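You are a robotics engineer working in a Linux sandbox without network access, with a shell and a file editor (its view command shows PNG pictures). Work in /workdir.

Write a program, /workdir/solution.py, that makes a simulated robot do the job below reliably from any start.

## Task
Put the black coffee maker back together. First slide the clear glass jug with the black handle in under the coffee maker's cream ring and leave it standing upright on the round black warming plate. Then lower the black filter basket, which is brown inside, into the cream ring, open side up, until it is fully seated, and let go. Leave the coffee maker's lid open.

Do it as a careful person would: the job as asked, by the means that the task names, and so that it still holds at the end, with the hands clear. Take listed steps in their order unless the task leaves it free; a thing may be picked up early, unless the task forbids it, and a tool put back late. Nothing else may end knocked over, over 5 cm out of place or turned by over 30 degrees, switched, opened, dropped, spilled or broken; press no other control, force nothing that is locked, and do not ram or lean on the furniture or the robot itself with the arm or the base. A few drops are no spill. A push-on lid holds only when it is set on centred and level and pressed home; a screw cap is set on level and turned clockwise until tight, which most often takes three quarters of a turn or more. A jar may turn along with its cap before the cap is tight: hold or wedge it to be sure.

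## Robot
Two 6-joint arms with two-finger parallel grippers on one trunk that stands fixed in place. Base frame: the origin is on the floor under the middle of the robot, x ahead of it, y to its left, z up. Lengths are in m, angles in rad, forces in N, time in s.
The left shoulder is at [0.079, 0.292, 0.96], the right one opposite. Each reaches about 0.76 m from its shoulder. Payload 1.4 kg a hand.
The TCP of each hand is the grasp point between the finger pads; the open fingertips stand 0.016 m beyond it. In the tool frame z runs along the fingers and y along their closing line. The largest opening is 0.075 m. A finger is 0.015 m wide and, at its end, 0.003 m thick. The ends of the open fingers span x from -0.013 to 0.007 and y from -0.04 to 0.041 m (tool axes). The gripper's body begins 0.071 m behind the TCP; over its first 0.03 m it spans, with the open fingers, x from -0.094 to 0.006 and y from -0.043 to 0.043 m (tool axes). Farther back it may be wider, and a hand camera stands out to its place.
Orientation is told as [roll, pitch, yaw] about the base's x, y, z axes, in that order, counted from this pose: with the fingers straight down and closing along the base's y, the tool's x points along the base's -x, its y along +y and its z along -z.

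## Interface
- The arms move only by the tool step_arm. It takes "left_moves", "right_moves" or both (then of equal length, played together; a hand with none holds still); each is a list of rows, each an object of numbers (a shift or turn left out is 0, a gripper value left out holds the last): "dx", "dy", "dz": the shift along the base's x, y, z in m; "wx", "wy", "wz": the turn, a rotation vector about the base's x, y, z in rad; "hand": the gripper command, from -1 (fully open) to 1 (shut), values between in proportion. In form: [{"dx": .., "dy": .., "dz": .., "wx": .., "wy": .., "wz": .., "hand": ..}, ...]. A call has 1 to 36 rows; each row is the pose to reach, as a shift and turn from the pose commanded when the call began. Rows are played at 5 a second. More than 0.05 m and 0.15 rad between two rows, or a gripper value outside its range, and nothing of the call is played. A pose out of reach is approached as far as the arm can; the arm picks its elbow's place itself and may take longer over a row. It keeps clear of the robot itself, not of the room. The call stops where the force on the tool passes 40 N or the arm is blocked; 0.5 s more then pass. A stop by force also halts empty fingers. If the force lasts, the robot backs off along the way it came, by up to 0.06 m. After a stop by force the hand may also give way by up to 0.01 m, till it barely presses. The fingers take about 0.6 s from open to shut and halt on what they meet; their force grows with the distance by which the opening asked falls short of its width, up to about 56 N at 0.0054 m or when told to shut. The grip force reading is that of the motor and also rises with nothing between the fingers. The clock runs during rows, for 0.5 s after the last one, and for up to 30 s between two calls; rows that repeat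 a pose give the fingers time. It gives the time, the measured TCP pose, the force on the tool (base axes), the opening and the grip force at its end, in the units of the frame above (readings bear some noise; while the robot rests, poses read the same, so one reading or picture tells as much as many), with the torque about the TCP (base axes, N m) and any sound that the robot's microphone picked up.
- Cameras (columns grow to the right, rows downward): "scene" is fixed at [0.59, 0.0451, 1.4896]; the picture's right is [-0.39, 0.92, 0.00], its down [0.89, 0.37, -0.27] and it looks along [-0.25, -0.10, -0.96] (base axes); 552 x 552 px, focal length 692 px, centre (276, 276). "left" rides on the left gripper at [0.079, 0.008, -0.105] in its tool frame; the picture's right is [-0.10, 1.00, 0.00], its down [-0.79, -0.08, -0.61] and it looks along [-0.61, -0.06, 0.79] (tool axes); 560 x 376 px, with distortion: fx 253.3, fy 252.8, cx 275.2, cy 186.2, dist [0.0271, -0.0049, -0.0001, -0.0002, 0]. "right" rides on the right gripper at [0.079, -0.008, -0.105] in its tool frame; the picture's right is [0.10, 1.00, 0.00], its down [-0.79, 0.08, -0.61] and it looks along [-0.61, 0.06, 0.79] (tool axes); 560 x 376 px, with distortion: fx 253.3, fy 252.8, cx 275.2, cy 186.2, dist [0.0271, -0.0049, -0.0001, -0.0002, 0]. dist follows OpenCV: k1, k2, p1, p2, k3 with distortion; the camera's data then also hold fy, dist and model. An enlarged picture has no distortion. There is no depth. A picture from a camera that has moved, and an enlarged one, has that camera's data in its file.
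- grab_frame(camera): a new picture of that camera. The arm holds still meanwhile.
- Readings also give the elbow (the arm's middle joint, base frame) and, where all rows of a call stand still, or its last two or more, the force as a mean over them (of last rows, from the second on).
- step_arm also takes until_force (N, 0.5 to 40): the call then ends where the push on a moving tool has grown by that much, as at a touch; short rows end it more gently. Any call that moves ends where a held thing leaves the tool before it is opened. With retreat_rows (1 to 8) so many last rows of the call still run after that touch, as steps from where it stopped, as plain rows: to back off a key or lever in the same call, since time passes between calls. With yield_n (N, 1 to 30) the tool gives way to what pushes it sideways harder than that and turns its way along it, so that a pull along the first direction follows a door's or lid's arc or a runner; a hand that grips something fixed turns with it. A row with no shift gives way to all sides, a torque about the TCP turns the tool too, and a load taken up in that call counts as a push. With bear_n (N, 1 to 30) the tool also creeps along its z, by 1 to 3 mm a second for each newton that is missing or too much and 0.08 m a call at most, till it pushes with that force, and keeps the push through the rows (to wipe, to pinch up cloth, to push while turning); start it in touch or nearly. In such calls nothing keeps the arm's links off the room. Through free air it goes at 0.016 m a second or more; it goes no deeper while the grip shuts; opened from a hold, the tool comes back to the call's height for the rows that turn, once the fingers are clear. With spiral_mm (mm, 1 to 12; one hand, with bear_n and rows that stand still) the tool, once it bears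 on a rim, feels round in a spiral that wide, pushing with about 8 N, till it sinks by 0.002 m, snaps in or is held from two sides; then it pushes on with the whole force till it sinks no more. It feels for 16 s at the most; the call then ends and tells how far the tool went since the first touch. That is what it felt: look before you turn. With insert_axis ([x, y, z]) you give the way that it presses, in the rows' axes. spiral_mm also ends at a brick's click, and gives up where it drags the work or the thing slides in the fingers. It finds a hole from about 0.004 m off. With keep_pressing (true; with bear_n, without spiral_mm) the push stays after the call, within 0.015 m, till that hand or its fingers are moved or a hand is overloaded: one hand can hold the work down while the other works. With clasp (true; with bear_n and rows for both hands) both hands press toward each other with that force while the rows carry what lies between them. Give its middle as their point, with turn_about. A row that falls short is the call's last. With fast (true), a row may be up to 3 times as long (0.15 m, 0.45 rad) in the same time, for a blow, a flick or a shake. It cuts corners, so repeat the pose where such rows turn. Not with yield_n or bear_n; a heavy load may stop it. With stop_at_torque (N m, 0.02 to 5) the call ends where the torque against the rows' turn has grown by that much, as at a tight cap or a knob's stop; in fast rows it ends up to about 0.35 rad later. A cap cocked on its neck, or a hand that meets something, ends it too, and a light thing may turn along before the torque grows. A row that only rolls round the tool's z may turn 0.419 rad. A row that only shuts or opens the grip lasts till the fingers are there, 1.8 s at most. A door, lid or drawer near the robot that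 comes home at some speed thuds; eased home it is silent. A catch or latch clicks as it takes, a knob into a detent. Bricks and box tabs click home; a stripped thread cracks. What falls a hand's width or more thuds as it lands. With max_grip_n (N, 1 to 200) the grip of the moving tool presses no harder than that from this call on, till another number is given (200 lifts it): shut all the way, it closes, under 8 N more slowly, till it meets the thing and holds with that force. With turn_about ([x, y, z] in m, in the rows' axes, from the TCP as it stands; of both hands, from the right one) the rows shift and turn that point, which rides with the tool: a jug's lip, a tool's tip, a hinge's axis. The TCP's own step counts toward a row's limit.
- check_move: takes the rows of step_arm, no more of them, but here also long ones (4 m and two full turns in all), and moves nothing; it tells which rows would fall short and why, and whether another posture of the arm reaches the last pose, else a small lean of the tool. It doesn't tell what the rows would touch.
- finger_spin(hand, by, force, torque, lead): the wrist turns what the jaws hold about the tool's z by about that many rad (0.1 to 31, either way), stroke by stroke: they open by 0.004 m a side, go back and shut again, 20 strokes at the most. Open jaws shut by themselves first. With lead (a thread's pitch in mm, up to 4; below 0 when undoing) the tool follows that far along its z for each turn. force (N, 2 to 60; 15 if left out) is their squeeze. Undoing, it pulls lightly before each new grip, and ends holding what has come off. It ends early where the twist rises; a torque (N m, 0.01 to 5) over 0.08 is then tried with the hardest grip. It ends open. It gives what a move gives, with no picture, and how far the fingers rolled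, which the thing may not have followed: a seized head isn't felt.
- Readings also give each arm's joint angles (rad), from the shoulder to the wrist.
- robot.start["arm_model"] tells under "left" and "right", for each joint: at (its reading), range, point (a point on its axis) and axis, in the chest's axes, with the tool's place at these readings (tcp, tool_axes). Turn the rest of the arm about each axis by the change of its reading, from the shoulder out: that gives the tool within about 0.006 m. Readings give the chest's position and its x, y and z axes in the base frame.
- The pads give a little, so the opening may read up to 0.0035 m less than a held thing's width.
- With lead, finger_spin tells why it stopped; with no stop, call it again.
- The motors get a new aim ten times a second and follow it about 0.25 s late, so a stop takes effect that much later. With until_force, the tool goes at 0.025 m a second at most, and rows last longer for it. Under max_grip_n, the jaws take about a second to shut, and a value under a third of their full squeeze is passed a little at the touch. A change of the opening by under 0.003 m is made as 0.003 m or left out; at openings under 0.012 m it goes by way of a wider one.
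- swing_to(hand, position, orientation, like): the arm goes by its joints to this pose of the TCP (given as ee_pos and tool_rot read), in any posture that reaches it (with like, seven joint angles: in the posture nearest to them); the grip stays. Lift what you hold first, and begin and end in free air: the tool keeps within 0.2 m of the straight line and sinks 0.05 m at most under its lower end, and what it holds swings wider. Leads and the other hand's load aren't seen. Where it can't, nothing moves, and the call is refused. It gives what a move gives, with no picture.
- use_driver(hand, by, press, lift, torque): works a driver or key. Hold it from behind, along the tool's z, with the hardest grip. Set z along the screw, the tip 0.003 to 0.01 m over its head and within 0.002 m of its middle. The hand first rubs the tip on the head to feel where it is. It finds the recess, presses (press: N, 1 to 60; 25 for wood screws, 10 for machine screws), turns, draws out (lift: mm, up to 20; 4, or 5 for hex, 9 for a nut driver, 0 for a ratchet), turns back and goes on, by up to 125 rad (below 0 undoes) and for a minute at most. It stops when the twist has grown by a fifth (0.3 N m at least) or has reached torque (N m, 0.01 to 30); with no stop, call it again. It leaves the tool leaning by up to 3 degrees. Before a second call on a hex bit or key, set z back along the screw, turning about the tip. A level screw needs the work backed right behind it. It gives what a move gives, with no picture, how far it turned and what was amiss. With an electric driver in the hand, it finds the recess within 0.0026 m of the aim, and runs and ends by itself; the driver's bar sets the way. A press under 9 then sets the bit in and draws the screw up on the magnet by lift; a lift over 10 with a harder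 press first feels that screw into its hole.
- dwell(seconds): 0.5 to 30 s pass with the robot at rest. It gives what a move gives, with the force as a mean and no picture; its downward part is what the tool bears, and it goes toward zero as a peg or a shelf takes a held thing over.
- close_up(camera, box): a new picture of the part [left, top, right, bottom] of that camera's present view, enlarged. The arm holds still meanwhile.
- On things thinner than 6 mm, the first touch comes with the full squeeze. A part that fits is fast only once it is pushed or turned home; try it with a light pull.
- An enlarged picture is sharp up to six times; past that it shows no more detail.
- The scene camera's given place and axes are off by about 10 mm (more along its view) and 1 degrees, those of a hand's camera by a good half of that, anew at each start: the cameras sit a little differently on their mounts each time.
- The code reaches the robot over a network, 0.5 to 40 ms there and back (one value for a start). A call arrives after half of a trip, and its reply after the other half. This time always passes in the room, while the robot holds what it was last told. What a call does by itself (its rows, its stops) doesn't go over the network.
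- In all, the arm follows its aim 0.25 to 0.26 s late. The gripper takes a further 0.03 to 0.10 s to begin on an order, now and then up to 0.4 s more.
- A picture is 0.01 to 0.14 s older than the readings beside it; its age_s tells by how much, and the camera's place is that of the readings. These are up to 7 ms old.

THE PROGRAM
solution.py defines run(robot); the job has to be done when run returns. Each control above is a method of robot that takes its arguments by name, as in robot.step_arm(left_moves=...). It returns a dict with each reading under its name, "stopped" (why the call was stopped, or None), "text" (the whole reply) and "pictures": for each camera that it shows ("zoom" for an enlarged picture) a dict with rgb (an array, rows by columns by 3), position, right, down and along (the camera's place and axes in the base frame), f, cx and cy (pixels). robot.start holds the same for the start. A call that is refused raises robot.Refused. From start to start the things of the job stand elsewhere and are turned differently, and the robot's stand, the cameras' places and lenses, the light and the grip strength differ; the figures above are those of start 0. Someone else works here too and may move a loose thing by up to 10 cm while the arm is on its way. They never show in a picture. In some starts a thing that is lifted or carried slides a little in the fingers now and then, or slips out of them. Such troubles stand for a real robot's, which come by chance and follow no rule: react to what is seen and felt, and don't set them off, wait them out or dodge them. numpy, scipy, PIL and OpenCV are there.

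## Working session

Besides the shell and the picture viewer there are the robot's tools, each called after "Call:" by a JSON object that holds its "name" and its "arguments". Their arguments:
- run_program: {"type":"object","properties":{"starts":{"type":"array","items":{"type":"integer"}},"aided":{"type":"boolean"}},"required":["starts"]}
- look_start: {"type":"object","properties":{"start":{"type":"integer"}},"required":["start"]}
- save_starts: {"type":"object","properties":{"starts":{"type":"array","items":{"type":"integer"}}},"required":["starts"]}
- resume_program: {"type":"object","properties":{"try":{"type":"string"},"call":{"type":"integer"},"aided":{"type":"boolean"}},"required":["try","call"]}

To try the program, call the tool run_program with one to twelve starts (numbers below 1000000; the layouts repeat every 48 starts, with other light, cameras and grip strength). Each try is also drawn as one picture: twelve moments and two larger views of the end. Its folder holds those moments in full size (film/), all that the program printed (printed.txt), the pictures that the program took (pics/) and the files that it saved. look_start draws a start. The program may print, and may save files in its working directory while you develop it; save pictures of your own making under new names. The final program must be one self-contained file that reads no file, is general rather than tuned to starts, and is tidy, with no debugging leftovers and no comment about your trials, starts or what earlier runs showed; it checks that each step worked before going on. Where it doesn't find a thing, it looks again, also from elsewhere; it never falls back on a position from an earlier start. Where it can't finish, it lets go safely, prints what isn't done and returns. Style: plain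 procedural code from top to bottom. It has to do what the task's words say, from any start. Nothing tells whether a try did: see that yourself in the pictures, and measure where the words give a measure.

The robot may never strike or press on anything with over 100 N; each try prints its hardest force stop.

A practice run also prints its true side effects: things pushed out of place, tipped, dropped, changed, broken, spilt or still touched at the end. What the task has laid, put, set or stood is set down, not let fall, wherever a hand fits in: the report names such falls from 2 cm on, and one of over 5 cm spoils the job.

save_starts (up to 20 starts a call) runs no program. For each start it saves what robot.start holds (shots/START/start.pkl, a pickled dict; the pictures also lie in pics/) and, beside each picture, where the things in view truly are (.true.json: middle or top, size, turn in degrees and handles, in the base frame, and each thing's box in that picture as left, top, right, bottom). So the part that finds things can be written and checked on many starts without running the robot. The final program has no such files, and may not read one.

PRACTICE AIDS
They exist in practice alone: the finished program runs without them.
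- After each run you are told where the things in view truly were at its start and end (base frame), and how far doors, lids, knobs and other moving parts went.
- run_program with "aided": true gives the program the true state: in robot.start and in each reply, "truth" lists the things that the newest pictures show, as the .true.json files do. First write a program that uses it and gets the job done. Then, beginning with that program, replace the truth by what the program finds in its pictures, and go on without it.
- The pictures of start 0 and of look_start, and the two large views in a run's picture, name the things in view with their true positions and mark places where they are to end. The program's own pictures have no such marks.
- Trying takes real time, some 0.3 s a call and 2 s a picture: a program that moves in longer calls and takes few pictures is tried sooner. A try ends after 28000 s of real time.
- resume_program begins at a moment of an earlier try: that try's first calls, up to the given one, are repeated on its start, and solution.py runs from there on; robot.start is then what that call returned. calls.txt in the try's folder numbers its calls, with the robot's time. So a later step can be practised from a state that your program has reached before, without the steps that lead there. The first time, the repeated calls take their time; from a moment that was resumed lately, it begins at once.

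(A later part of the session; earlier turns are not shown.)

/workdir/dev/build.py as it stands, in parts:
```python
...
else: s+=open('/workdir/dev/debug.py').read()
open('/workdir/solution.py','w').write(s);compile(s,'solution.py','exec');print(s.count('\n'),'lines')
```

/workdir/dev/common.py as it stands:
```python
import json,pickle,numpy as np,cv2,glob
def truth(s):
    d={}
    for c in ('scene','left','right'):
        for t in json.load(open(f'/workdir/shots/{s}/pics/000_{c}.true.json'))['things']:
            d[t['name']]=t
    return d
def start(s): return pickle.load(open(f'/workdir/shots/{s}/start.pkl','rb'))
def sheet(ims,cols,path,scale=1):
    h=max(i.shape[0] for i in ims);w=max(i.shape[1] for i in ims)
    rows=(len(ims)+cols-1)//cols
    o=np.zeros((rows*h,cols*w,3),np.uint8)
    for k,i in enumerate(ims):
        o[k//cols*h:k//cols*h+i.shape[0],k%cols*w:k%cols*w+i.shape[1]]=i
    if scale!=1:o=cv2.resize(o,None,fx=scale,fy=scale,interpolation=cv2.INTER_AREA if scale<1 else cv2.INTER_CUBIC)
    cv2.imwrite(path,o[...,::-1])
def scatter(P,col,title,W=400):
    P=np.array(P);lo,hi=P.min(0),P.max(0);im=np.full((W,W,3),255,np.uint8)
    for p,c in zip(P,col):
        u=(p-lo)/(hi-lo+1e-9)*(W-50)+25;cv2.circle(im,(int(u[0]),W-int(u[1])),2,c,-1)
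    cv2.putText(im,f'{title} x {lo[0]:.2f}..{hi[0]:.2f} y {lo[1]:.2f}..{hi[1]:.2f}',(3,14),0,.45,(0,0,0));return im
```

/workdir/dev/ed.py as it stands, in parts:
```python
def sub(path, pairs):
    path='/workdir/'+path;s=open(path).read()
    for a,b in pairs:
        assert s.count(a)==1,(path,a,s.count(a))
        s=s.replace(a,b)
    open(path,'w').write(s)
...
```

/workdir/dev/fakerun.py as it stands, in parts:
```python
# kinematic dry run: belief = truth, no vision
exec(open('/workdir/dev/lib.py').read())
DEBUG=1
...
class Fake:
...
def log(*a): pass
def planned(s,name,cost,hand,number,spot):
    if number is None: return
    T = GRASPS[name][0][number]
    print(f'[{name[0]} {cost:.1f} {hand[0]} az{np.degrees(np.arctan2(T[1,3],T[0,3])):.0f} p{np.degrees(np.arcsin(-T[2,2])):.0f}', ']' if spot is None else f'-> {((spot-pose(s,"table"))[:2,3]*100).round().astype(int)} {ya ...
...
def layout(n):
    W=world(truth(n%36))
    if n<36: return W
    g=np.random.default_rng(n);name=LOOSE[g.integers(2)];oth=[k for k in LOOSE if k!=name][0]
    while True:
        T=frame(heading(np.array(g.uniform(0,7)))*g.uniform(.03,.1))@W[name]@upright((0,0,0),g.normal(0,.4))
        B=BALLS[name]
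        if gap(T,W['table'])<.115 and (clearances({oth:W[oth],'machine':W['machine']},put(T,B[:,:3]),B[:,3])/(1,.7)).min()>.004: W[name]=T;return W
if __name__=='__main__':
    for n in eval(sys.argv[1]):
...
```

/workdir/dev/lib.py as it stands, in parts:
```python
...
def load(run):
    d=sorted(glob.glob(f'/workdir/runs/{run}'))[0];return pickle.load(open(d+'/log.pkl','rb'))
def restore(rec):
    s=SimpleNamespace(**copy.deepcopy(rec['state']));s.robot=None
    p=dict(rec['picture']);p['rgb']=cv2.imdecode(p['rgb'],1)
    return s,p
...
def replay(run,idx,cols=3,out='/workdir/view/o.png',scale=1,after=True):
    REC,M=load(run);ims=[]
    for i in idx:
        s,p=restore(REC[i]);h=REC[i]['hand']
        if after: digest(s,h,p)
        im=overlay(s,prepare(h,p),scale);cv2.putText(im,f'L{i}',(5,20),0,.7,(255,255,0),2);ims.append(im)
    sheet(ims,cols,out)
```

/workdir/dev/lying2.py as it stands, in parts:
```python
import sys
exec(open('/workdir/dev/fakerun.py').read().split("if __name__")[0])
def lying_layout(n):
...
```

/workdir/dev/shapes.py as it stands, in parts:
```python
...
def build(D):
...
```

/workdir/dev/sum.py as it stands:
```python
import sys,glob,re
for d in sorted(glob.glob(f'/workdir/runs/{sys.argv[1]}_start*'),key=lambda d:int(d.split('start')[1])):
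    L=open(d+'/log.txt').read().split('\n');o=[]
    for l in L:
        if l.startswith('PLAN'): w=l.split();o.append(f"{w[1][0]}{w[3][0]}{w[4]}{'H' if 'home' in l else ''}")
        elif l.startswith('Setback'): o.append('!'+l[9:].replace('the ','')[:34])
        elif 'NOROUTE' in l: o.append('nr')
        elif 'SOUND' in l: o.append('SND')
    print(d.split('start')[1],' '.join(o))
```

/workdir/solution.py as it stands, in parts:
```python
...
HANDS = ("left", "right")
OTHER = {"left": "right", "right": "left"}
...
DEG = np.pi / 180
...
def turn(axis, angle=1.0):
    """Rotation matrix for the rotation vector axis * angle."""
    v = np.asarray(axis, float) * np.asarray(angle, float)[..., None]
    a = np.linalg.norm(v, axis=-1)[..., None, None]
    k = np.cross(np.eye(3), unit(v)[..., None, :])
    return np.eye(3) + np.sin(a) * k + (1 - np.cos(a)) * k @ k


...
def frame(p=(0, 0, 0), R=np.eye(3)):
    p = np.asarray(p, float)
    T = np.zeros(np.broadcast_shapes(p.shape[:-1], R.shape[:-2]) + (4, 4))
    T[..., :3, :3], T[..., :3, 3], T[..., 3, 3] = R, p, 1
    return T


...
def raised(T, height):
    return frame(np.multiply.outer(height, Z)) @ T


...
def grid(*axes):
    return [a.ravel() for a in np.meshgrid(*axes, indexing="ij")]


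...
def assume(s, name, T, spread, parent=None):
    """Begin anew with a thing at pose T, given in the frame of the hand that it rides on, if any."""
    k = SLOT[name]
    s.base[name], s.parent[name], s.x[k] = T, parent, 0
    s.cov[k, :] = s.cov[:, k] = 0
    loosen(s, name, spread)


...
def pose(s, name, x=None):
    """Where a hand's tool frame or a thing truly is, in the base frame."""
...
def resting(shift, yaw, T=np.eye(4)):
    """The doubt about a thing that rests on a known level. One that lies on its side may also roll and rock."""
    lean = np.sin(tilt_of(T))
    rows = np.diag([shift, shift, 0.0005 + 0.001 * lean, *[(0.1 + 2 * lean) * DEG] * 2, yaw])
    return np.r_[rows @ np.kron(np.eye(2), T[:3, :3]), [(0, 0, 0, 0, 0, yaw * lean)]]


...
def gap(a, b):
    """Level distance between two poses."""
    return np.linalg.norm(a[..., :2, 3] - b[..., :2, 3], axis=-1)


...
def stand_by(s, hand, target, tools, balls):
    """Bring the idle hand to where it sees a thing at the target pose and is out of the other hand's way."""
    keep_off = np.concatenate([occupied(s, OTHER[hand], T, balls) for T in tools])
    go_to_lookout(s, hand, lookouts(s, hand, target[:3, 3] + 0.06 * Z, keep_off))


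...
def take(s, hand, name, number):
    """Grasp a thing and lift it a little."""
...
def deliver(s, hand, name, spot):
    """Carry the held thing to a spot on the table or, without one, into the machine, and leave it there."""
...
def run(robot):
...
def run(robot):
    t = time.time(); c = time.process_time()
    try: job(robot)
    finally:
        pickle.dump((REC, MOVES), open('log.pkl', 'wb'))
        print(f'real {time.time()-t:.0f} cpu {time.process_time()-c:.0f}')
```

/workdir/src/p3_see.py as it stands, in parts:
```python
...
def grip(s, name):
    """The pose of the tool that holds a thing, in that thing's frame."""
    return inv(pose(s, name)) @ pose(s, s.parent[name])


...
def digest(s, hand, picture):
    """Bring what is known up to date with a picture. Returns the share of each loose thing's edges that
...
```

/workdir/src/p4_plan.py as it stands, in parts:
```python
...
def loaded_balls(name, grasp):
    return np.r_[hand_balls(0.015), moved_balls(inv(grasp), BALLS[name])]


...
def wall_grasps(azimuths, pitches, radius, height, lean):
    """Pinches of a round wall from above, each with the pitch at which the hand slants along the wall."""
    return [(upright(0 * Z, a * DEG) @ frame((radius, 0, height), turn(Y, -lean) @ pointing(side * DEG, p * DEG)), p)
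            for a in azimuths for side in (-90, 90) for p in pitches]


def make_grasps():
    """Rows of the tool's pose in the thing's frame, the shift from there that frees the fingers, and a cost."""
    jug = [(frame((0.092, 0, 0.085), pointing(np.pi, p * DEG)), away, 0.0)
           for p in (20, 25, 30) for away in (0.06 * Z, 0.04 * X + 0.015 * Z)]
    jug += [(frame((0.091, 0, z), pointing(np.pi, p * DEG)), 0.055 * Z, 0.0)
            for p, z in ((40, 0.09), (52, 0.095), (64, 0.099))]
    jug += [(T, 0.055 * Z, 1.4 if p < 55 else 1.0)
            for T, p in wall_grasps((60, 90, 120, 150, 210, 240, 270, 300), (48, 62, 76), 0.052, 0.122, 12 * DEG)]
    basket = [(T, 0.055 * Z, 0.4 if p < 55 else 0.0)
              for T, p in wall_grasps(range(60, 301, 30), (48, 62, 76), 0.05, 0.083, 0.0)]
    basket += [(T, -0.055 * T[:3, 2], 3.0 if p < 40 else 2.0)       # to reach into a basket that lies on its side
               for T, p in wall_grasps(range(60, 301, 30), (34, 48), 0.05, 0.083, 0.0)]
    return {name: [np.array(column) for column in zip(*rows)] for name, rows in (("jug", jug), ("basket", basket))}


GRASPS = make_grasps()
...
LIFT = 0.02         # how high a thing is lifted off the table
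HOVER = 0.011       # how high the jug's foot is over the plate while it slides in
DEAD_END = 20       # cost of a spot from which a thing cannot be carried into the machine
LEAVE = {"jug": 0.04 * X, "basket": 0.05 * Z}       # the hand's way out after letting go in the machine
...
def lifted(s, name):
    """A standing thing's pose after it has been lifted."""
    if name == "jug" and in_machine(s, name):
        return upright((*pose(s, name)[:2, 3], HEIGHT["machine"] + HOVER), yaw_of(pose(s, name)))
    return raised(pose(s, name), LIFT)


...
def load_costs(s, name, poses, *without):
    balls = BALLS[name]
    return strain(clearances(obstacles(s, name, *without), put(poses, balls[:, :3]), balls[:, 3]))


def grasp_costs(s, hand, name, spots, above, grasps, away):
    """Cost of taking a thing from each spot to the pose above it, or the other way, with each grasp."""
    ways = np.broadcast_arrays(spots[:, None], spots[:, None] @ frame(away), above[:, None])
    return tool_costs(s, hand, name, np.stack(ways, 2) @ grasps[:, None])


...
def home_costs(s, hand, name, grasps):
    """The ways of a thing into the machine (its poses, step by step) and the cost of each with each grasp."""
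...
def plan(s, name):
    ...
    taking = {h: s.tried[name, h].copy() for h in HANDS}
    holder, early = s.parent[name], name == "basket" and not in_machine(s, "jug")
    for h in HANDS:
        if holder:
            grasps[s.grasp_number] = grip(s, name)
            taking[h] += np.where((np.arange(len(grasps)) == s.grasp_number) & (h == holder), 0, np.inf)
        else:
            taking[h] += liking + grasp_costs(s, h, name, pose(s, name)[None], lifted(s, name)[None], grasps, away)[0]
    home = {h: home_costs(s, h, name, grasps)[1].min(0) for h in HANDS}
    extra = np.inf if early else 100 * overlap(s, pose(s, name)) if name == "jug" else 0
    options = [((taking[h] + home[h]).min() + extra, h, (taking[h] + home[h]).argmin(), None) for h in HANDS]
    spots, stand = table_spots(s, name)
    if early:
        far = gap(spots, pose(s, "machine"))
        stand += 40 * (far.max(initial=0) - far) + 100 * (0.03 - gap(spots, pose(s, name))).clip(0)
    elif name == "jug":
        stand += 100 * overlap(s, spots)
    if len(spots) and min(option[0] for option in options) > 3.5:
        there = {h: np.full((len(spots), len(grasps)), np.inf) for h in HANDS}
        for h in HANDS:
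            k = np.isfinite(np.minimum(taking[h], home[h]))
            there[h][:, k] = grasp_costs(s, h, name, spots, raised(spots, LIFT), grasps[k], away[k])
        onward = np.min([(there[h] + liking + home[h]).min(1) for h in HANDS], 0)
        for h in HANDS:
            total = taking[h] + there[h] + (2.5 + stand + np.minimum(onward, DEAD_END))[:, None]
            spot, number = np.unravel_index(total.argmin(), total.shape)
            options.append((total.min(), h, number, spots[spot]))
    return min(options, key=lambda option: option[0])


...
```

```bash
cd /workdir && python - <<'E'
exec(open('dev/ed.py').read())
sub('src/p4_plan.py',[
("""    basket += [(T, -0.055 * T[:3, 2], 3.0 if p < 40 else 2.0)       # to reach into a basket that lies on its side
               for T, p in wall_grasps(range(60, 301, 30), (34, 48), 0.05, 0.083, 0.0)]
""","""    basket += [(T, -0.055 * T[:3, 2], cost)         # to reach into a basket that lies on its side
               for p, z, cost in ((90, 0.083, 2), (48, 0.083, 2), (34, 0.083, 3), (20, 0.089, 5), (10, 0.092, 8))
               for T, _ in wall_grasps(range(60, 301, 30), [p], 0.05, z, 0.0)]
"""),
("""DEAD_END = 20 ""","""SHALLOW = 5         # grasps that cost this much serve only to stand a thing up
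DEAD_END = 20 """),
("""    home = {h: home_costs(s, h, name, grasps)[1].min(0) for h in HANDS}
""","""    home = {h: np.where(liking < SHALLOW, home_costs(s, h, name, grasps)[1].min(0), np.inf) for h in HANDS}
"""),
("""            k = np.isfinite(np.minimum(taking[h], home[h]))
""","""            k = np.isfinite(home[h]) | (taking[h] < taking[h].min() + 4)
"""),
])
E
cat > dev/probe3.py <<'E'
# practice only: lays the basket on its side, opening away from the robot, then lets the job go on
import subprocess,sys
subprocess.run(['python','/workdir/dev/build.py'])
open('/workdir/solution.py','a').write('''
real_carry = carry
laid = []
def carry(s, name):
    if laid: return real_carry(s, name)
    G, A, L = GRASPS["basket"]; B = pose(s, "basket"); best = (np.inf,)
    dx, dy, d, roll = grid((-.04, 0, .04), (-.04, 0, .04), np.array(%s) * DEG, np.array([-120, -90, -60, 60, 90, 120]) * DEG)
    R = turn(Z, d) @ turn(Y, 55 * DEG) @ turn(Z, roll)
    p = B[:3, 3] + np.c_[dx, dy, 0 * dx] - R @ (0, 0, .05); p[:, 2] = .48 + .021
    spots = frame(p, R); c = load_costs(s, "basket", spots, "table", "stand") + np.where(gap(frame(p + R @ (0, 0, .05)), pose(s, "table")) < .1, 0, np.inf)
    spots, c = spots[np.isfinite(c)], c[np.isfinite(c)]
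    for h in HANDS:
        tk = grasp_costs(s, h, "basket", B[None], lifted(s, "basket")[None], G, A)[0]
        tot = .2 * (tk + c[:, None] + grasp_costs(s, h, "basket", spots, raised(spots, LIFT), G, A)) - 30 * spots[:, 0, 3:]
        i, j = np.unravel_index(tot.argmin(), tot.shape)
        if tot.min() < best[0]: best = (tot.min(), h, j, spots[i])
    if len(best) < 2:
        log("cannot lay"); return real_carry(s, "basket")
    cost, h, j, spot = best
    planned(s, "basket", cost, h, j, spot)
    stand_by(s, OTHER[h], B, [B @ G[j], spot @ G[j]], loaded_balls("basket", G[j]))
    take(s, h, "basket", j)
    laid.append(1)
    deliver(s, h, "basket", spot)
    log("LAID")
''' % sys.argv[1])
E
python dev/probe3.py "[10,20,30]"; cat > /tmp/dry.py <<'E'
src=open('/workdir/solution.py').read()
exec(open('/workdir/dev/fakerun.py').read().split("if __name__")[0])
exec(src[src.index('real_carry = carry'):])
_lg=let_go
def let_go(s,hand,name,T,away):
    _lg(s,hand,name,T,away); assume(s,name,T,resting(.001,.01))
import resource
for n in eval(sys.argv[1]):
    laid.clear();WORLD=layout(n);t=time.time();r=Fake(n%36);print(n,end=' ');run(r);print('   ',f'{time.time()-t:.0f}s calls {r.n} mem {resource.getrusage(0).ru_maxrss//1000}',flush=True)
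E
export OMP_NUM_THREADS=1; python /tmp/dry.py "[0,2,4,6,8]" > /tmp/a.txt 2>&1 & python /tmp/dry.py "[1,3,5,7,9]" > /tmp/b.txt 2>&1; wait; cat /tmp/a.txt /tmp/b.txt | cut -c1-330
```

```text
1574 lines
0 [b -14.1 l az90 p20 -> [3 3] 138] [b 10.8 l az90 p20 -> [-11   4] 75] [b 4.8 l az60 p62 -> [-12   0] 15] [j 4.1 r az0 p64 -> [9 0] 135] [j 0.9 l az0 p30 ] [b 0.5 l az120 p62 ] Done.
    28s calls 106 mem 242
2 [b -13.0 l az-60 p20 -> [-5  5] -42] [b 8.3 l az-90 p34 -> [-11   4] -105] [b 4.8 l az-120 p62 -> [-12   0] -165] [j 3.7 r az0 p64 -> [5 0] 135] [j 0.6 l az0 p25 ] [b 0.4 l az60 p62 ] Done.
    27s calls 105 mem 242
4 [b -12.4 l az120 p20 -> [-4  6] 138] [b 7.5 l az120 p34 -> [-10  -7] 60] [j 4.7 r az60 p60 -> [ 8 -5] 120] [j 0.8 l az0 p30 ] [b 0.4 l az90 p62 ] Done.
    21s calls 90 mem 288
6 [b -12.4 r az180 p20 -> [-4  6] -42] 
   NOROUTE right empty True from [ 0.43 -0.17  0.72] [91 99 99 66 99] to [ 0.4  -0.02  0.59] [ 12 -29  82   4  99] min [ 12 -29  80   4  96] [28 28 21 28 11]
Setback: no clear way to the basket
[b -12.4 r az180 p20 -> [-4  6] -42] 
   NOROUTE right empty True from [ 0.43 -0.17  0.72] [91 99 99 66 99] to [ 0.4  -0.02  0.59] [ 12 -29  82   4  99] min [ 12 -29  82   4  99] [28 28 28 28 14]
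Setback: no clear way to the basket
[b -12.4 r az180 p20 -> [-4  6] -42] 
   NOROUTE right empty True from [ 0.43 -0.17  0.72] [91 99 99 66 99] to [ 0.4  -0.02  0.59] [ 12 -29  82   4  99] min [ 12 -29  79   4  98] [28 28 21 28 11]
Setback: no clear way to the basket
[b -12.4 r az180 p20 -> [-4  6] -42] 
   NOROUTE right empty True from [ 0.43 -0.17  0.72] [91 99 99 66 99] to [ 0.4  -0.02  0.59] [ 12 -29  82   4  99] min [ 12 -29  78   4  95] [28 28 21 28 11]
Setback: no clear way to the basket
[b -12.4 r az180 p20 -> [-4  6] -42] 
   NOROUTE right empty True from [ 0.43 -0.17  0.72] [91 99 99 66 99] to [ 0.4  -0.02  0.59] [ 12 -29  82   4  99] min [ 12 -29  82   4  96] [28 28 28 28 11]
Setback: no clear way to the basket
[b -12.4 r az180 p20 -> [-4  6] -42] 
   NOROUTE right empty True from [ 0.43 -0.17  0.72] [91 99 99 66 99] to [ 0.4  -0.02  0.59] [ 12 -29  82   4  99] min [ 12 -29  82   4  98] [28 28 28 28 15]
Setback: no clear way to the basket
[b -12.4 r az180 p20 -> [-4  6] -42] 
   NOROUTE right empty True from [ 0.43 -0.17  0.72] [91 99 99 66 99] to [ 0.4  -0.02  0.59] [ 12 -29  82   4  99] min [ 12 -29  82   4  96] [28 28 28 28 11]
Setback: no clear way to the basket
[b -12.4 r az180 p20 -> [-4  6] -42] 
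   NOROUTE right empty True from [ 0.43 -0.17  0.72] [91 99 99 66 99] to [ 0.4  -0.02  0.59] [ 12 -29  82   4  99] min [ 12 -29  82   4  96] [28 28 28 28 12]
Setback: no clear way to the basket
[b -12.4 r az180 p20 -> [-4  6] -42] 
   NOROUTE right empty True from [ 0.43 -0.17  0.72] [91 99 99 66 99] to [ 0.4  -0.02  0.59] [ 12 -29  82   4  99] min [ 12 -29  82   4  96] [28 28 28 28 11]
Setback: no clear way to the basket
[b -12.4 r az180 p20 -> [-4  6] -42] 
   NOROUTE right empty True from [ 0.43 -0.17  0.72] [91 99 99 66 99] to [ 0.4  -0.02  0.59] [ 12 -29  82   4  99] min [ 12 -29  79   4  97] [28 28 20 28 11]
Setback: no clear way to the basket
[b -12.4 r az180 p20 -> [-4  6] -42] 
   NOROUTE right empty True from [ 0.43 -0.17  0.72] [91 99 99 66 99] to [ 0.4  -0.02  0.59] [ 12 -29  82   4  99] min [ 12 -29  81   4  96] [28 28 27 28 12]
Setback: no clear way to the basket
[b -12.4 r az180 p20 -> [-4  6] -42] 
   NOROUTE right empty True from [ 0.43 -0.17  0.72] [91 99 99 66 99] to [ 0.4  -0.02  0.59] [ 12 -29  82   4  99] min [ 12 -29  82   4  96] [28 28 28 28 12]
Setback: no clear way to the basket
[b -12.4 r az180 p20 -> [-4  6] -42] 
   NOROUTE right empty True from [ 0.43 -0.17  0.72] [91 99 99 66 99] to [ 0.4  -0.02  0.59] [ 12 -29  82   4  99] min [ 12 -29  82   4  98] [28 28 28 28 11]
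Setback: no clear way to the basket
[b -12.4 r az180 p20 -> [-4  6] -42] 
   NOROUTE right empty True from [ 0.43 -0.17  0.72] [91 99 99 66 99] to [ 0.4  -0.02  0.59] [ 12 -29  82   4  99] min [ 12 -29  82   4  97] [28 28 28 28 12]
Setback: no clear way to the basket
[b -12.4 r az180 p20 -> [-4  6] -42] 
   NOROUTE right empty True from [ 0.43 -0.17  0.72] [91 99 99 66 99] to [ 0.4  -0.02  0.59] [ 12 -29  82   4  99] min [ 12 -29  82   4  96] [28 28 28 28 12]
Setback: no clear way to the basket
[b -12.4 r az180 p20 -> [-4  6] -42] 
   NOROUTE right empty True from [ 0.43 -0.17  0.72] [91 99 99 66 99] to [ 0.4  -0.02  0.59] [ 12 -29  82   4  99] min [ 12 -29  82   4  97] [28 28 28 28 12]
Setback: no clear way to the basket
[b -12.4 r az180 p20 -> [-4  6] -42] 
   NOROUTE right empty True from [ 0.43 -0.17  0.72] [91 99 99 66 99] to [ 0.4  -0.02  0.59] [ 12 -29  82   4  99] min [ 12 -29  82   4  97] [28 28 28 28 12]
Setback: no clear way to the basket
[b -12.4 r az180 p20 -> [-4  6] -42] 
   NOROUTE right empty True from [ 0.43 -0.17  0.72] [91 99 99 66 99] to [ 0.4  -0.02  0.59] [ 12 -29  82   4  99] min [ 12 -29  82   4  96] [28 28 28 28 11]
Setback: no clear way to the basket
[b -12.4 r az180 p20 -> [-4  6] -42] 
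   NOROUTE right empty True from [ 0.43 -0.17  0.72] [91 99 99 66 99] to [ 0.4  -0.02  0.59] [ 12 -29  82   4  99] min [ 12 -29  82   4  96] [28 28 28 28 12]
Setback: no clear way to the basket
[b -12.4 r az180 p20 -> [-4  6] -42] 
   NOROUTE right empty True from [ 0.43 -0.17  0.72] [91 99 99 66 99] to [ 0.4  -0.02  0.59] [ 12 -29  82   4  99] min [ 12 -29  82   4  97] [28 28 28 28 12]
Setback: no clear way to the basket
[b -12.4 r az180 p20 -> [-4  6] -42] 
   NOROUTE right empty True from [ 0.43 -0.17  0.72] [91 99 99 66 99] to [ 0.4  -0.02  0.59] [ 12 -29  82   4  99] min [ 12 -29  82   4  97] [28 28 27 28 12]
Setback: no clear way to the basket
[b -12.4 r az180 p20 -> [-4  6] -42] 
   NOROUTE right empty True from [ 0.43 -0.17  0.72] [91 99 99 66 99] to [ 0.4  -0.02  0.59] [ 12 -29  82   4  99] min [ 12 -29  82   4  96] [28 28 28 28 12]
Setback: no clear way to the basket
Not done, as not in the coffee maker: jug, basket
    66s calls 68 mem 288
8 [b -13.9 r az-150 p10 -> [2 2] -60] [b 9.6 l az-60 p20 -> [-11  -4] -120] [j 4.7 r az150 p60 -> [4 0] 135] [j 0.7 l az0 p30 ] [b 0.5 l az-120 p62 ] Done.
    28s calls 91 mem 288
1 [b -14.6 l az90 p20 -> [4 1] 138] [b 10.5 l az90 p20 -> [-11   4] 75] [b 4.8 l az60 p62 -> [-12   0] 15] [j 4.1 r az0 p64 -> [9 0] 135] [j 0.9 l az0 p30 ] [b 0.5 l az120 p62 ] Done.
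    29s calls 106 mem 242
3 [b -12.9 l az150 p34 -> [-6  3] 102] [b 6.8 l az150 p34 -> [-11  -4] 15] [j 4.7 r az150 p60 -> [ 8 -5] 120] [j 0.5 l az0 p25 ] [b 0.5 l az120 p62 ] Done.
    24s calls 90 mem 290
5 [b -14.8 l az90 p20 -> [4 0] 138] [j 8.2 r az60 p60 -> [-8  4] 105] [b 15.8 r az150 p10 -> [ -4 -11] 180] [j 0.7 l az0 p30 ] [b 0.9 l az-120 p48 ] Done.
    22s calls 89 mem 290
7 [b -12.9 l az150 p20 -> [-2  5] 120] [b 7.8 l az120 p34 -> [-10  -7] 45] [j 4.8 r az60 p60 -> [ 8 -5] 120] [j 0.8 l az0 p30 ] [b 0.5 l az120 p62 ] Done.
    24s calls 89 mem 295
9 [b -11.8 l az150 p34 -> [-6  0] 102] [b 5.2 l az120 p48 -> [-11  -4] 45] [j 5.0 r az60 p60 -> [ 8 -5] 120] [j 0.8 l az0 p30 ] [b 0.4 l az90 p62 ] Done.
    30s calls 88 mem 305
```

Call:
{"name": "run_program", "arguments": {"starts": [0,8,1,7], "aided": true}}

```text
start 0: the program ran to its end; ended at 814 s after 369 calls; force stops 0; side effects: none; picture: runs/028_start0/film.png
truly, at the start (base frame, m): coffee jug middle [0.421, -0.201, 0.547], turned -135.0 degrees; warming plate top [0.556, 0.168, 0.449], turned -115.0 degrees; filter basket middle [0.5, -0.035, 0.526], turned 143.0 degrees; basket holder top [0.556, 0.168, 0.603], turned -115.0 degrees; coffee maker switch middle [0.478, 0.204, 0.639], turned to 0.0 degrees (shut 0.0, open 50.0); radiator valve middle [0.584, -0.357, 0.668], turned to 0.0 degrees (shut 0.0, open 250.0); coffee maker lid middle [0.713, 0.094, 0.819], turned to 100.0 degrees (shut 0.0, open 100.0); high side table middle [0.453, -0.099, 0.239], turned -135.0 degrees
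truly, at the end (base frame, m): coffee jug middle [0.538, 0.153, 0.517], turned -145.0 degrees; warming plate top [0.556, 0.168, 0.449], turned -115.0 degrees; filter basket middle [0.506, -0.033, 0.517], turned 111.0 degrees; basket holder top [0.556, 0.168, 0.603], turned -115.0 degrees; coffee maker switch middle [0.478, 0.204, 0.639], turned to 0.0 degrees (shut 0.0, open 50.0); radiator valve middle [0.584, -0.357, 0.668], turned to 0.0 degrees (shut 0.0, open 250.0); coffee maker middle [0.592, 0.151, 0.561], turned -115.0 degrees; coffee maker lid middle [0.713, 0.094, 0.819], turned to 100.0 degrees (shut 0.0, open 100.0); high side table middle [0.453, -0.099, 0.239], turned -135.0 degrees; low side table middle [0.594, 0.17, 0.209], turned -135.0 degrees
truly, parts that move: coffee maker switch turns from 0 (shut) to 50 (open) degrees: 0 at the start, 0 to 0 on the way, 0 at the end; radiator valve turns from 0 (shut) to 250 (open) degrees: 0 at the start, 0 to 0 on the way, 0 at the end; coffee maker lid turns from 0 (shut) to 100 (open) degrees: 100 at the start, 100 to 100 on the way, 100 at the end
Setback: the basket is not seen where it was
Setback: the basket is not seen where it was
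Setback: the basket is not seen where it was
Setback: the basket is not seen where it was
Setback: the basket is not seen where it was
Setback: the basket is not seen where it was
Setback: the basket is not seen where it was
Setback: the basket is not seen where it was
Setback: the basket is not seen where it was
Setback: the basket is not seen where it was
Setback: the basket is not seen where it was
Setback: the basket is not seen where it was
Setback: the basket is not seen where it was
Setback: the basket is not seen where it was
Setback: the basket is not seen where it was
Setback: the basket is not seen where it was
Setback: the basket is not seen where it was
Setback: the basket is not seen where it was
Setback: the basket is not seen where it was
Not done, as not in the coffee maker: basket
real 1503 cpu 231

start 8: the program ran to its end; ended at 842 s after 318 calls; force stops 0; side effects: none; picture: runs/028_start8/film.png
truly, at the start (base frame, m): coffee jug middle [0.484, -0.195, 0.547], turned 45.0 degrees; warming plate top [0.556, 0.168, 0.449], turned -115.0 degrees; filter basket middle [0.455, -0.025, 0.526], turned -135.0 degrees; basket holder top [0.556, 0.168, 0.603], turned -115.0 degrees; coffee maker switch middle [0.478, 0.204, 0.639], turned to 0.0 degrees (shut 0.0, open 50.0); radiator valve middle [0.584, -0.357, 0.668], turned to 0.0 degrees (shut 0.0, open 250.0); coffee maker lid middle [0.713, 0.094, 0.819], turned to 100.0 degrees (shut 0.0, open 100.0); high side table middle [0.453, -0.099, 0.239], turned -135.0 degrees
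truly, at the end (base frame, m): coffee jug middle [0.484, -0.195, 0.547], turned 45.0 degrees; warming plate top [0.556, 0.168, 0.449], turned -115.0 degrees; filter basket middle [0.413, -0.02, 0.517], turned 34.0 degrees; coffee maker switch middle [0.478, 0.204, 0.639], turned to 0.0 degrees (shut 0.0, open 50.0); radiator valve middle [0.584, -0.357, 0.668], turned to 0.0 degrees (shut 0.0, open 250.0); coffee maker lid middle [0.713, 0.094, 0.819], turned to 100.0 degrees (shut 0.0, open 100.0); coffee maker middle [0.592, 0.151, 0.561], turned -115.0 degrees; high side table middle [0.453, -0.099, 0.239], turned -135.0 degrees; low side table middle [0.594, 0.17, 0.209], turned -135.0 degrees
truly, parts that move: coffee maker switch turns from 0 (shut) to 50 (open) degrees: 0 at the start, 0 to 0 on the way, 0 at the end; radiator valve turns from 0 (shut) to 250 (open) degrees: 0 at the start, 0 to 0 on the way, 0 at the end; coffee maker lid turns from 0 (shut) to 100 (open) degrees: 100 at the start, 100 to 100 on the way, 100 at the end
Setback: the basket is not seen where it was
Setback: the basket is not seen where it was
Setback: the basket is not seen where it was
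Setback: the basket is not seen where it was
Setback: the basket is not seen where it was
Setback: the basket is not seen where it was
Setback: the basket is not seen where it was
Setback: the basket is not seen where it was
Setback: the basket is not seen where it was
Setback: the basket is not seen where it was
Setback: the basket is not seen where it was
Setback: the basket is not seen where it was
Setback: the basket is not seen where it was
Setback: the basket is not seen where it was
Setback: the basket is not seen where it was
Setback: the basket is not seen where it was
Setback: the basket is not seen where it was
Setback: the basket is not seen where it was
Setback: the basket is not seen where it was
Setback: the basket is not seen where it was
Setback: stopped in row 6 (left hand): the held thing left the tool; the commanded pose is now the measured one
Not done, as not in the coffee maker: jug, basket
real 1730 cpu 207

start 1: the program ran to its end; ended at 518 s after 202 calls; force stops 0; side effects: none; picture: runs/028_start1/film.png
truly, at the start (base frame, m): coffee jug middle [0.421, -0.201, 0.547], turned -135.0 degrees; warming plate top [0.556, 0.168, 0.449], turned -115.0 degrees; filter basket middle [0.476, -0.014, 0.526], turned 140.0 degrees; basket holder top [0.556, 0.168, 0.603], turned -115.0 degrees; coffee maker switch middle [0.478, 0.204, 0.639], turned to 0.0 degrees (shut 0.0, open 50.0); radiator valve middle [0.584, -0.357, 0.668], turned to 0.0 degrees (shut 0.0, open 250.0); coffee maker lid middle [0.713, 0.094, 0.819], turned to 100.0 degrees (shut 0.0, open 100.0)
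truly, at the end (base frame, m): coffee jug middle [0.421, -0.201, 0.547], turned -135.0 degrees; warming plate top [0.556, 0.168, 0.449], turned -115.0 degrees; filter basket middle [0.476, -0.014, 0.526], turned 140.0 degrees; coffee maker switch middle [0.478, 0.204, 0.639], turned to 0.0 degrees (shut 0.0, open 50.0); radiator valve middle [0.584, -0.357, 0.668], turned to 0.0 degrees (shut 0.0, open 250.0); coffee maker middle [0.592, 0.151, 0.561], turned -115.0 degrees; coffee maker lid middle [0.713, 0.094, 0.819], turned to 100.0 degrees (shut 0.0, open 100.0); high side table middle [0.453, -0.099, 0.239], turned -135.0 degrees; low side table middle [0.594, 0.17, 0.209], turned -135.0 degrees
truly, parts that move: coffee maker switch turns from 0 (shut) to 50 (open) degrees: 0 at the start, 0 to 0 on the way, 0 at the end; radiator valve turns from 0 (shut) to 250 (open) degrees: 0 at the start, 0 to 0 on the way, 0 at the end; coffee maker lid turns from 0 (shut) to 100 (open) degrees: 100 at the start, 100 to 100 on the way, 100 at the end
Setback: the basket is not seen where it was
Setback: the basket is not seen where it was
Setback: the basket is not seen where it was
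Setback: the basket is not seen where it was
Setback: the basket is not seen where it was
Setback: the basket is not seen where it was
Setback: the basket is not seen where it was
Setback: the basket is not seen where it was
Setback: the basket is not seen where it was
Setback: the basket is not seen where it was
Setback: the basket is not seen where it was
Setback: the basket is not seen where it was
Setback: the basket is not seen where it was
Setback: the basket is not seen where it was
Setback: the basket is not seen where it was
Setback: the basket is not seen where it was
Setback: the basket is not seen where it was
Setback: the basket is not seen where it was
Setback: the basket is not seen where it was
Setback: the basket is not seen where it was
Setback: the basket is not seen where it was
Setback: the basket is not seen where it was
Not done, as not in the coffee maker: jug, basket
real 664 cpu 134

start 7: the program ran to its end; ended at 771 s after 362 calls; force stops 0; side effects: none; picture: runs/028_start7/film.png
truly, at the start (base frame, m): coffee jug middle [0.522, -0.175, 0.547], turned 41.0 degrees; warming plate top [0.556, 0.168, 0.449], turned -115.0 degrees; filter basket middle [0.416, -0.021, 0.526], turned 138.0 degrees; basket holder top [0.556, 0.168, 0.603], turned -115.0 degrees; coffee maker switch middle [0.478, 0.204, 0.639], turned to 0.0 degrees (shut 0.0, open 50.0); radiator valve middle [0.584, -0.357, 0.668], turned to 0.0 degrees (shut 0.0, open 250.0); coffee maker lid middle [0.713, 0.094, 0.819], turned to 100.0 degrees (shut 0.0, open 100.0); high side table middle [0.453, -0.099, 0.239], turned -135.0 degrees
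truly, at the end (base frame, m): coffee jug middle [0.541, 0.15, 0.517], turned -140.0 degrees; filter basket middle [0.354, -0.134, 0.526], turned 13.0 degrees; basket holder top [0.556, 0.168, 0.603], turned -115.0 degrees; coffee maker switch middle [0.478, 0.204, 0.639], turned to 0.0 degrees (shut 0.0, open 50.0); coffee maker middle [0.592, 0.151, 0.561], turned -115.0 degrees; coffee maker lid middle [0.713, 0.094, 0.819], turned to 100.0 degrees (shut 0.0, open 100.0); high side table middle [0.453, -0.099, 0.239], turned -135.0 degrees; low side table middle [0.594, 0.17, 0.209], turned -135.0 degrees
truly, parts that move: coffee maker switch turns from 0 (shut) to 50 (open) degrees: 0 at the start, 0 to 0 on the way, 0 at the end; radiator valve turns from 0 (shut) to 250 (open) degrees: 0 at the start, 0 to 0 on the way, 0 at the end; coffee maker lid turns from 0 (shut) to 100 (open) degrees: 100 at the start, 100 to 100 on the way, 100 at the end
Setback: the basket is not seen where it was
Setback: the basket is not seen where it was
Setback: the basket is not seen where it was
Setback: the basket is not seen where it was
Setback: the basket is not seen where it was
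Setback: the basket is not seen where it was
Setback: the basket is not seen where it was
Setback: the basket is not seen where it was
Setback: the basket is not seen where it was
Setback: the basket is not seen where it was
Setback: the basket is not seen where it was
Setback: the basket is not seen where it was
Setback: the basket is not seen where it was
Setback: the basket is not seen where it was
Setback: the basket is not seen where it was
Setback: the basket is not seen where it was
Setback: the basket is not seen where it was
Setback: the jug is not where it was
Not done, as not in the coffee maker: basket
real 1281 cpu 194
```

```bash
cd /workdir && sed -n '8,26p' runs/028_start1/log.txt | cut -c1-140; echo; grep -n -A14 "LAID" runs/028_start0/log.txt | cut -c1-140 | head -16;  grep -n -B4 -m2 "not seen" runs/028_start0/log.txt | cut -c1-140; python dev/sum.py 028 | sed 's/!basket is not seen where it was/!/g' | cut -c1-420
```

```text
  m r23 [-1  0 -3] 0.4 F [ 1  0 -2] w 0.075 
  m l17 [ 0 -1  0] 0.7 F [-1  2  3] w 0.044 
L4 c7 l F0.79/95/81 b0.92/149/0 j0.75/52/0 M[-3 -6]-1 J[-8 -4 1]-1 t0/0 B[-4 -5 0]-1 t0/0
  m l8 [2 0 0] 0.5 F [1 1 0] w 0.044 
L5 c9 l F0.77/90/43 b- j0.84/80/0 M[-3 -6]-1 J[-7 -5 1]-1 t0/0 B[-4 -5 0]-1 t0/0
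Setback: the basket is not seen where it was
  m r14 [1 0 0] 0.8 F [ 4  0 -1] w 0.075 
L6 c11 r F0.80/370/120 b0.82/60/0 j0.83/104/0 M[-3 -6]-1 J[-7 -2 1]-0 t0/0 B[-6 -4 0]-2 t0/0
  m l20 [0 1 1] 0.8 F [-1 -1  1] w 0.075 
L7 c13 l F0.78/455/79 b0.81/122/12 j0.70/125/48 M[-3 -6]-1 J[-7 -5 0]-1 t0/0 B[-5 -5 -1]-1 t0/0
PLAN basket -14.5 left #113 az120 p20 [ 0.488 -0.09 ] 120
  m r14 [ 0 -1  1] 0.5 F [-4 -1  0] w 0.075 
  m l17 [-1 -2 -2] 0.7 F [-1  2  4] w 0.044 
L8 c16 l F0.87/119/91 b0.91/154/0 j0.78/54/0 M[-3 -6]-1 J[-7 -3 1]-2 t0/0 B[-4 -5 0]-2 t0/0
  m l7 [ 1 -2  0] 0.5 F [-2  2  4] w 0.044 
L9 c18 l F0.75/83/47 b- j0.87/87/0 M[-3 -6]-1 J[-6 -5 1]-1 t0/0 B[-4 -5 0]-2 t0/0
Setback: the basket is not seen where it was
  m r14 [-1 -1  0] 0.1 F [ 2  1 -2] w 0.075 
L10 c20 r F0.79/357/120 b0.81/58/0 j0.81/107/0 M[-3 -6]-1 J[-7 -2 1]0 t0/0 B[-6 -3 0]-4 t0/0

250:LAID
251-  m r19 [-1  0 -1] 0.5 F [ 4  1 -2] w 0.075 
252-L92 c222 r F0.72/200/15 b0.27/-84/-2 j0.75/53/0 M[-7 -6]-1 J[-15 -3 2]2 t0/0 B[-43 -28 27]4 t0/55
253-  m l21 [-1 -1  2] 0.4 F [-3  0  1] w 0.075 
254-L93 c224 l F0.80/463/53 b0.92/138/13 j0.74/160/48 M[-7 -6]-1 J[-14 -5 1]-2 t0/0 B[-11 -3 1]0 t54/55
255-PLAN basket 10.2 left #115 az150 p20 [ 0.322 -0.102] 15
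256-  m r20 [0 0 1] 0.4 F [1 0 1] w 0.075 
257-L94 c226 r F0.78/442/44 b- j- M[-7 -6]-1 J[-14 -5 1]-2 t0/0 B[-11 -3 1]0 t54/55
258-  m l17 [-2  1  1] 0.7 F [-4  3  3] w 0.044 
259-L95 c228 l F0.73/91/19 b0.70/79/8 j- M[-7 -6]-1 J[-13 -5 1]-2 t0/0 B[-11 -4 0]-0 t57/55
260-  m l9 [ 1 -2  3] 0.7 F [-3  2  4] w 0.044 
261-L96 c230 l F0.82/61/30 b0.66/28/0 j- M[-7 -6]-1 J[-13 -5 1]-2 t0/0 B[-12 -3 0]-0 t56/55
262-  m l2 [ 0 -2  1] 0.8 F [1 0 0] w 0.044 
263-  m l7 [-3  1 -2] 0.6 F [-6  4  4] w 0.044 
264-L97 c233 l F0.94/36/5 b- j- M[-7 -6]-1 J[-13 -5 1]-2 t0/0 B[-12 -3 0]-0 t56/55
11-  m l7 [1 1 0] 0.3 F [0 2 4] w 0.044 
12-L5 c9 l F0.64/22/32 b0.76/50/-3 j0.86/149/32 M[-4 -7]-2 J[-11 -4 1]-1 t0/0 B[-9 -5 0]-2 t0/0
13-  m l7 [ 0 -3  2] 0.9 F [-2  2  3] w 0.044 
14-L6 c11 l F- b- j0.88/89/3 M[-4 -7]-2 J[-9 -4 1]-1 t0/0 B[-9 -5 0]-2 t0/0
15:Setback: the basket is not seen where it was
--
25-  m l7 [1 1 0] 0.4 F [-1  1  2] w 0.044 
26-L10 c21 l F0.66/27/37 b0.78/54/2 j0.84/158/47 M[-5 -6]-2 J[-12 -4 1]-1 t0/0 B[-10 -4 0]-1 t0/0
27-  m l7 [ 1 -3  3] 1.1 F [-1  2  4] w 0.044 
28-L11 c23 l F- b- j0.85/92/4 M[-5 -6]-2 J[-11 -4 1]-1 t0/0 B[-11 -4 0]-1 t0/0
29:Setback: the basket is not seen where it was
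0 bl#111 ! bl#111 ! bl#111 ! bl#111 ! bl#111 ! bl#111 ! bl#111 ! bl#111 ! bl#111 ! bl#111 ! bl#111 ! bl#111 ! bl#111 ! bl#113 ! bl#113 bl#115 ! bl#99 ! bl#99 ! jr#25 jl#4H bl#99H ! bl#99H !
1 bl#113 ! bl#113 ! bl#113 ! bl#113 ! bl#113 ! bl#113 ! bl#113 ! bl#113 ! bl#113 ! bl#113 ! bl#113 ! bl#113 ! bl#113 ! bl#113 ! bl#113 ! bl#113 ! bl#113 ! bl#113 ! bl#113 ! bl#113 ! bl#113 ! bl#113 !
7 bl#93 ! bl#93 ! bl#93 ! bl#93 ! bl#93 ! bl#93 ! bl#93 ! bl#93 ! bl#93 ! bl#93 ! bl#93 ! bl#93 ! bl#93 ! bl#93 ! bl#93 ! bl#93 ! bl#93 ! br#108 bl#81 jr#31 jl#4H !jug is not where it was jl#5H
8 br#136 ! br#136 ! br#134 ! br#133 ! br#126 ! br#126 ! br#108 ! br#126 ! br#108 ! br#108 ! br#108 ! br#108 ! br#108 ! br#108 ! br#108 ! br#108 ! br#126 ! br#108 ! br#108 ! br#108 ! br#108 bl#81 !stopped in row 6 (left hand): held
```

```bash
cd /workdir && grep -n -B16 -A8 "STOPPED" runs/028_start8/log.txt | cut -c1-150; grep -c "" runs/021_start8/log.txt; grep -h "PLAN\|Setback" runs/021_start8/log.txt | cut -c1-100
```

```text
334-PLAN basket 6.9 left #81 az180 p48 [ 0.334 -0.135] 15
335-  m r24 [0 1 3] 0.8 F [-3  0 -1] w 0.0749 
336-L124 c293 r F0.79/453/122 b0.88/72/0 j- M[-6 -1]0 J[-5 -4 0]0 t0/0 B[-6 2 1]1 t51/51
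337-  m l15 [0 0 2] 0.2 F [-3  1  2] w 0.0439 
338-L125 c295 l F0.76/143/4 b0.91/170/10 j0.80/181/54 M[-6 -1]-0 J[-5 -3 0]0 t0/0 B[-5 1 1]2 t51/51
339-  m l7 [ 0 -1 -1] 0.3 F [-6  2  4] w 0.0439 
340-L126 c297 l F0.92/168/21 b0.89/163/9 j0.83/148/53 M[-6 -1]-0 J[-5 -2 1]1 t0/0 B[-5 1 1]1 t51/51
341-  m l7 [-1 -1  0] 0.5 F [ 5 -1 -1] w 0.0439 
342-L127 c299 l F0.93/103/10 b0.91/126/0 j0.87/145/50 M[-6 -1]0 J[-6 -1 1]1 t0/0 B[-4 0 1]1 t51/51
343-  m l2 [-4  1 -4] 1.1 F [-4  1  3] w 0.0439 
344-  m l2 [-3  2 -5] 0.3 F [ 3 -2 -2] w 0.0439 
345-  m l2 [ 3 -2  4] 0.4 F [-6  2  4] w 0.0439 
346-  m l2 [1 1 0] 0.1 F [-1  0  1] w 0.0439 
347-  m l6 [ -7   2 -10] 1.1 F [ 5 -4 -5] w 0.0047 
348-L128 c306 r F0.82/329/127 b0.77/58/0 j- M[-6 -1]0 J[-5 -1 1]1 t0/0 Bh[-6 4 -4]0 t47/46
349-L129 c307 l F0.81/111/13 b0.71/70/1 j0.84/153/54 M[-6 -1]0 J[-5 -1 1]1 t0/0 Bh[-4 3 -4]1 t46/46
350:   STOPPED stopped in row 6 (left hand): the held thing left the tool; the commanded pose is now the measured one
351-Setback: stopped in row 6 (left hand): the held thing left the tool; the commanded pose is now the measured one
352-  m l6 [ -6   3 -10] 1.2 F [-2  1 -1] w 0.0443 
353-  m r16 [-1  2 -1] 0.7 F [-3 -2  1] w 0.0749 
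354-L130 c312 r F0.80/223/46 b0.33/-73/-5 j0.91/94/24 M[-6 -1]0 J[-7 -1 1]0 t0/0 B[-14 -11 9]61 t0/51
355-  m l19 [ 4 -2  5] 1.0 F [ 3 -1 -2] w 0.0751 
356-L131 c314 l F0.88/544/78 b0.47/-14/-3 j0.75/104/16 M[-6 -1]-0 J[-6 -2 1]0 t0/0 B[-14 -11 9]61 t0/51
357-  m r7 [1 0 0] 0.6 F [-3 -1  2] w 0.0749 
358-L132 c316 r F0.81/322/23 b0.32/-73/1 j- M[-6 -1]-0 J[-6 -2 1]0 t0/0 B[-14 -11 9]61 t0/51
137
PLAN jug 5.0 right #31 az150 p60 [ 0.484 -0.18 ] 165
PLAN jug 1.3 left #4 az0 p30 home
PLAN basket 0.4 left #43 az-90 p62 home
Setback: the basket is not seen where it was
PLAN basket 0.5 left #37 az-120 p62 home
```

```bash
cd /workdir && python - <<'E'
exec(open('dev/lib.py').read())
replay('028_start0',[5,6,96,97],cols=2,after=False)
E
```

```text
(no output)
```

View /workdir/view/o.png

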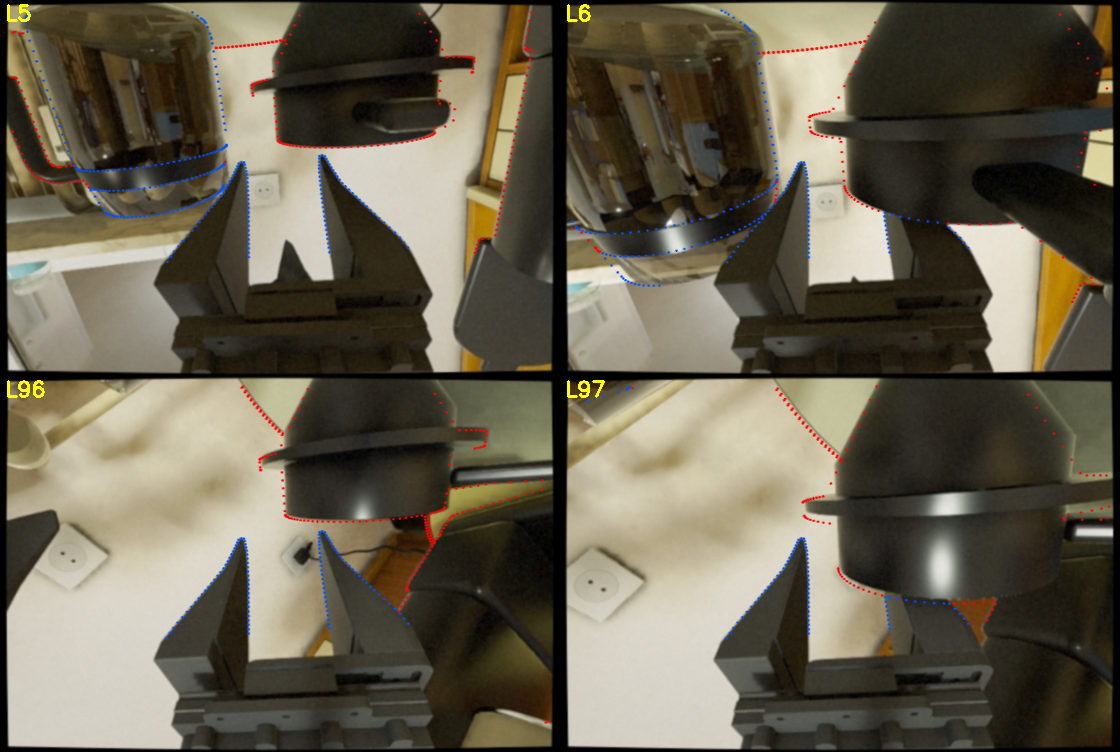

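```bash
cd /workdir && python - <<'E'
exec(open('dev/lib.py').read())
replay('028_start8',[127,128,129,131],cols=2)
REC,M=load('028_start8')
for i in (127,128,129,130,132): print(i,{k:REC[i]['truth']['filter basket'][k] for k in ('centre','yaw','tilt')})
s,p=restore(REC[129]);digest(s,'left',p);print(grip(s,'basket').round(3));print(GRASPS['basket'][0][81].round(3))
E
sed -n '305,311p' runs/028_start8/calls.txt
```

```text
127 {'centre': [0.456, -0.022, 0.517], 'yaw': 94.0, 'tilt': 51}
128 {'centre': [0.454, -0.03, 0.519], 'yaw': 96.0, 'tilt': 46}
129 {'centre': [0.454, -0.03, 0.519], 'yaw': 96.0, 'tilt': 46}
130 {'centre': [0.413, -0.02, 0.517], 'yaw': 34.0, 'tilt': 51}
132 {'centre': [0.413, -0.02, 0.517], 'yaw': 34.0, 'tilt': 51}
[[ 0.018  1.     0.024 -0.054]
 [ 0.859 -0.003 -0.512  0.007]
 [-0.511  0.03  -0.859  0.094]
 [ 0.     0.     0.     1.   ]]
[[ 0.     1.    -0.    -0.05 ]
 [ 0.743 -0.    -0.669  0.   ]
 [-0.669  0.    -0.743  0.083]
 [ 0.     0.     0.     1.   ]]
305 810.4 s step_arm
306 810.5 s grab_frame
307 811.8 s grab_frame
308 814.1 s step_arm
309 815.9 s step_arm
310 817.7 s step_arm
311 822.0 s step_arm
```

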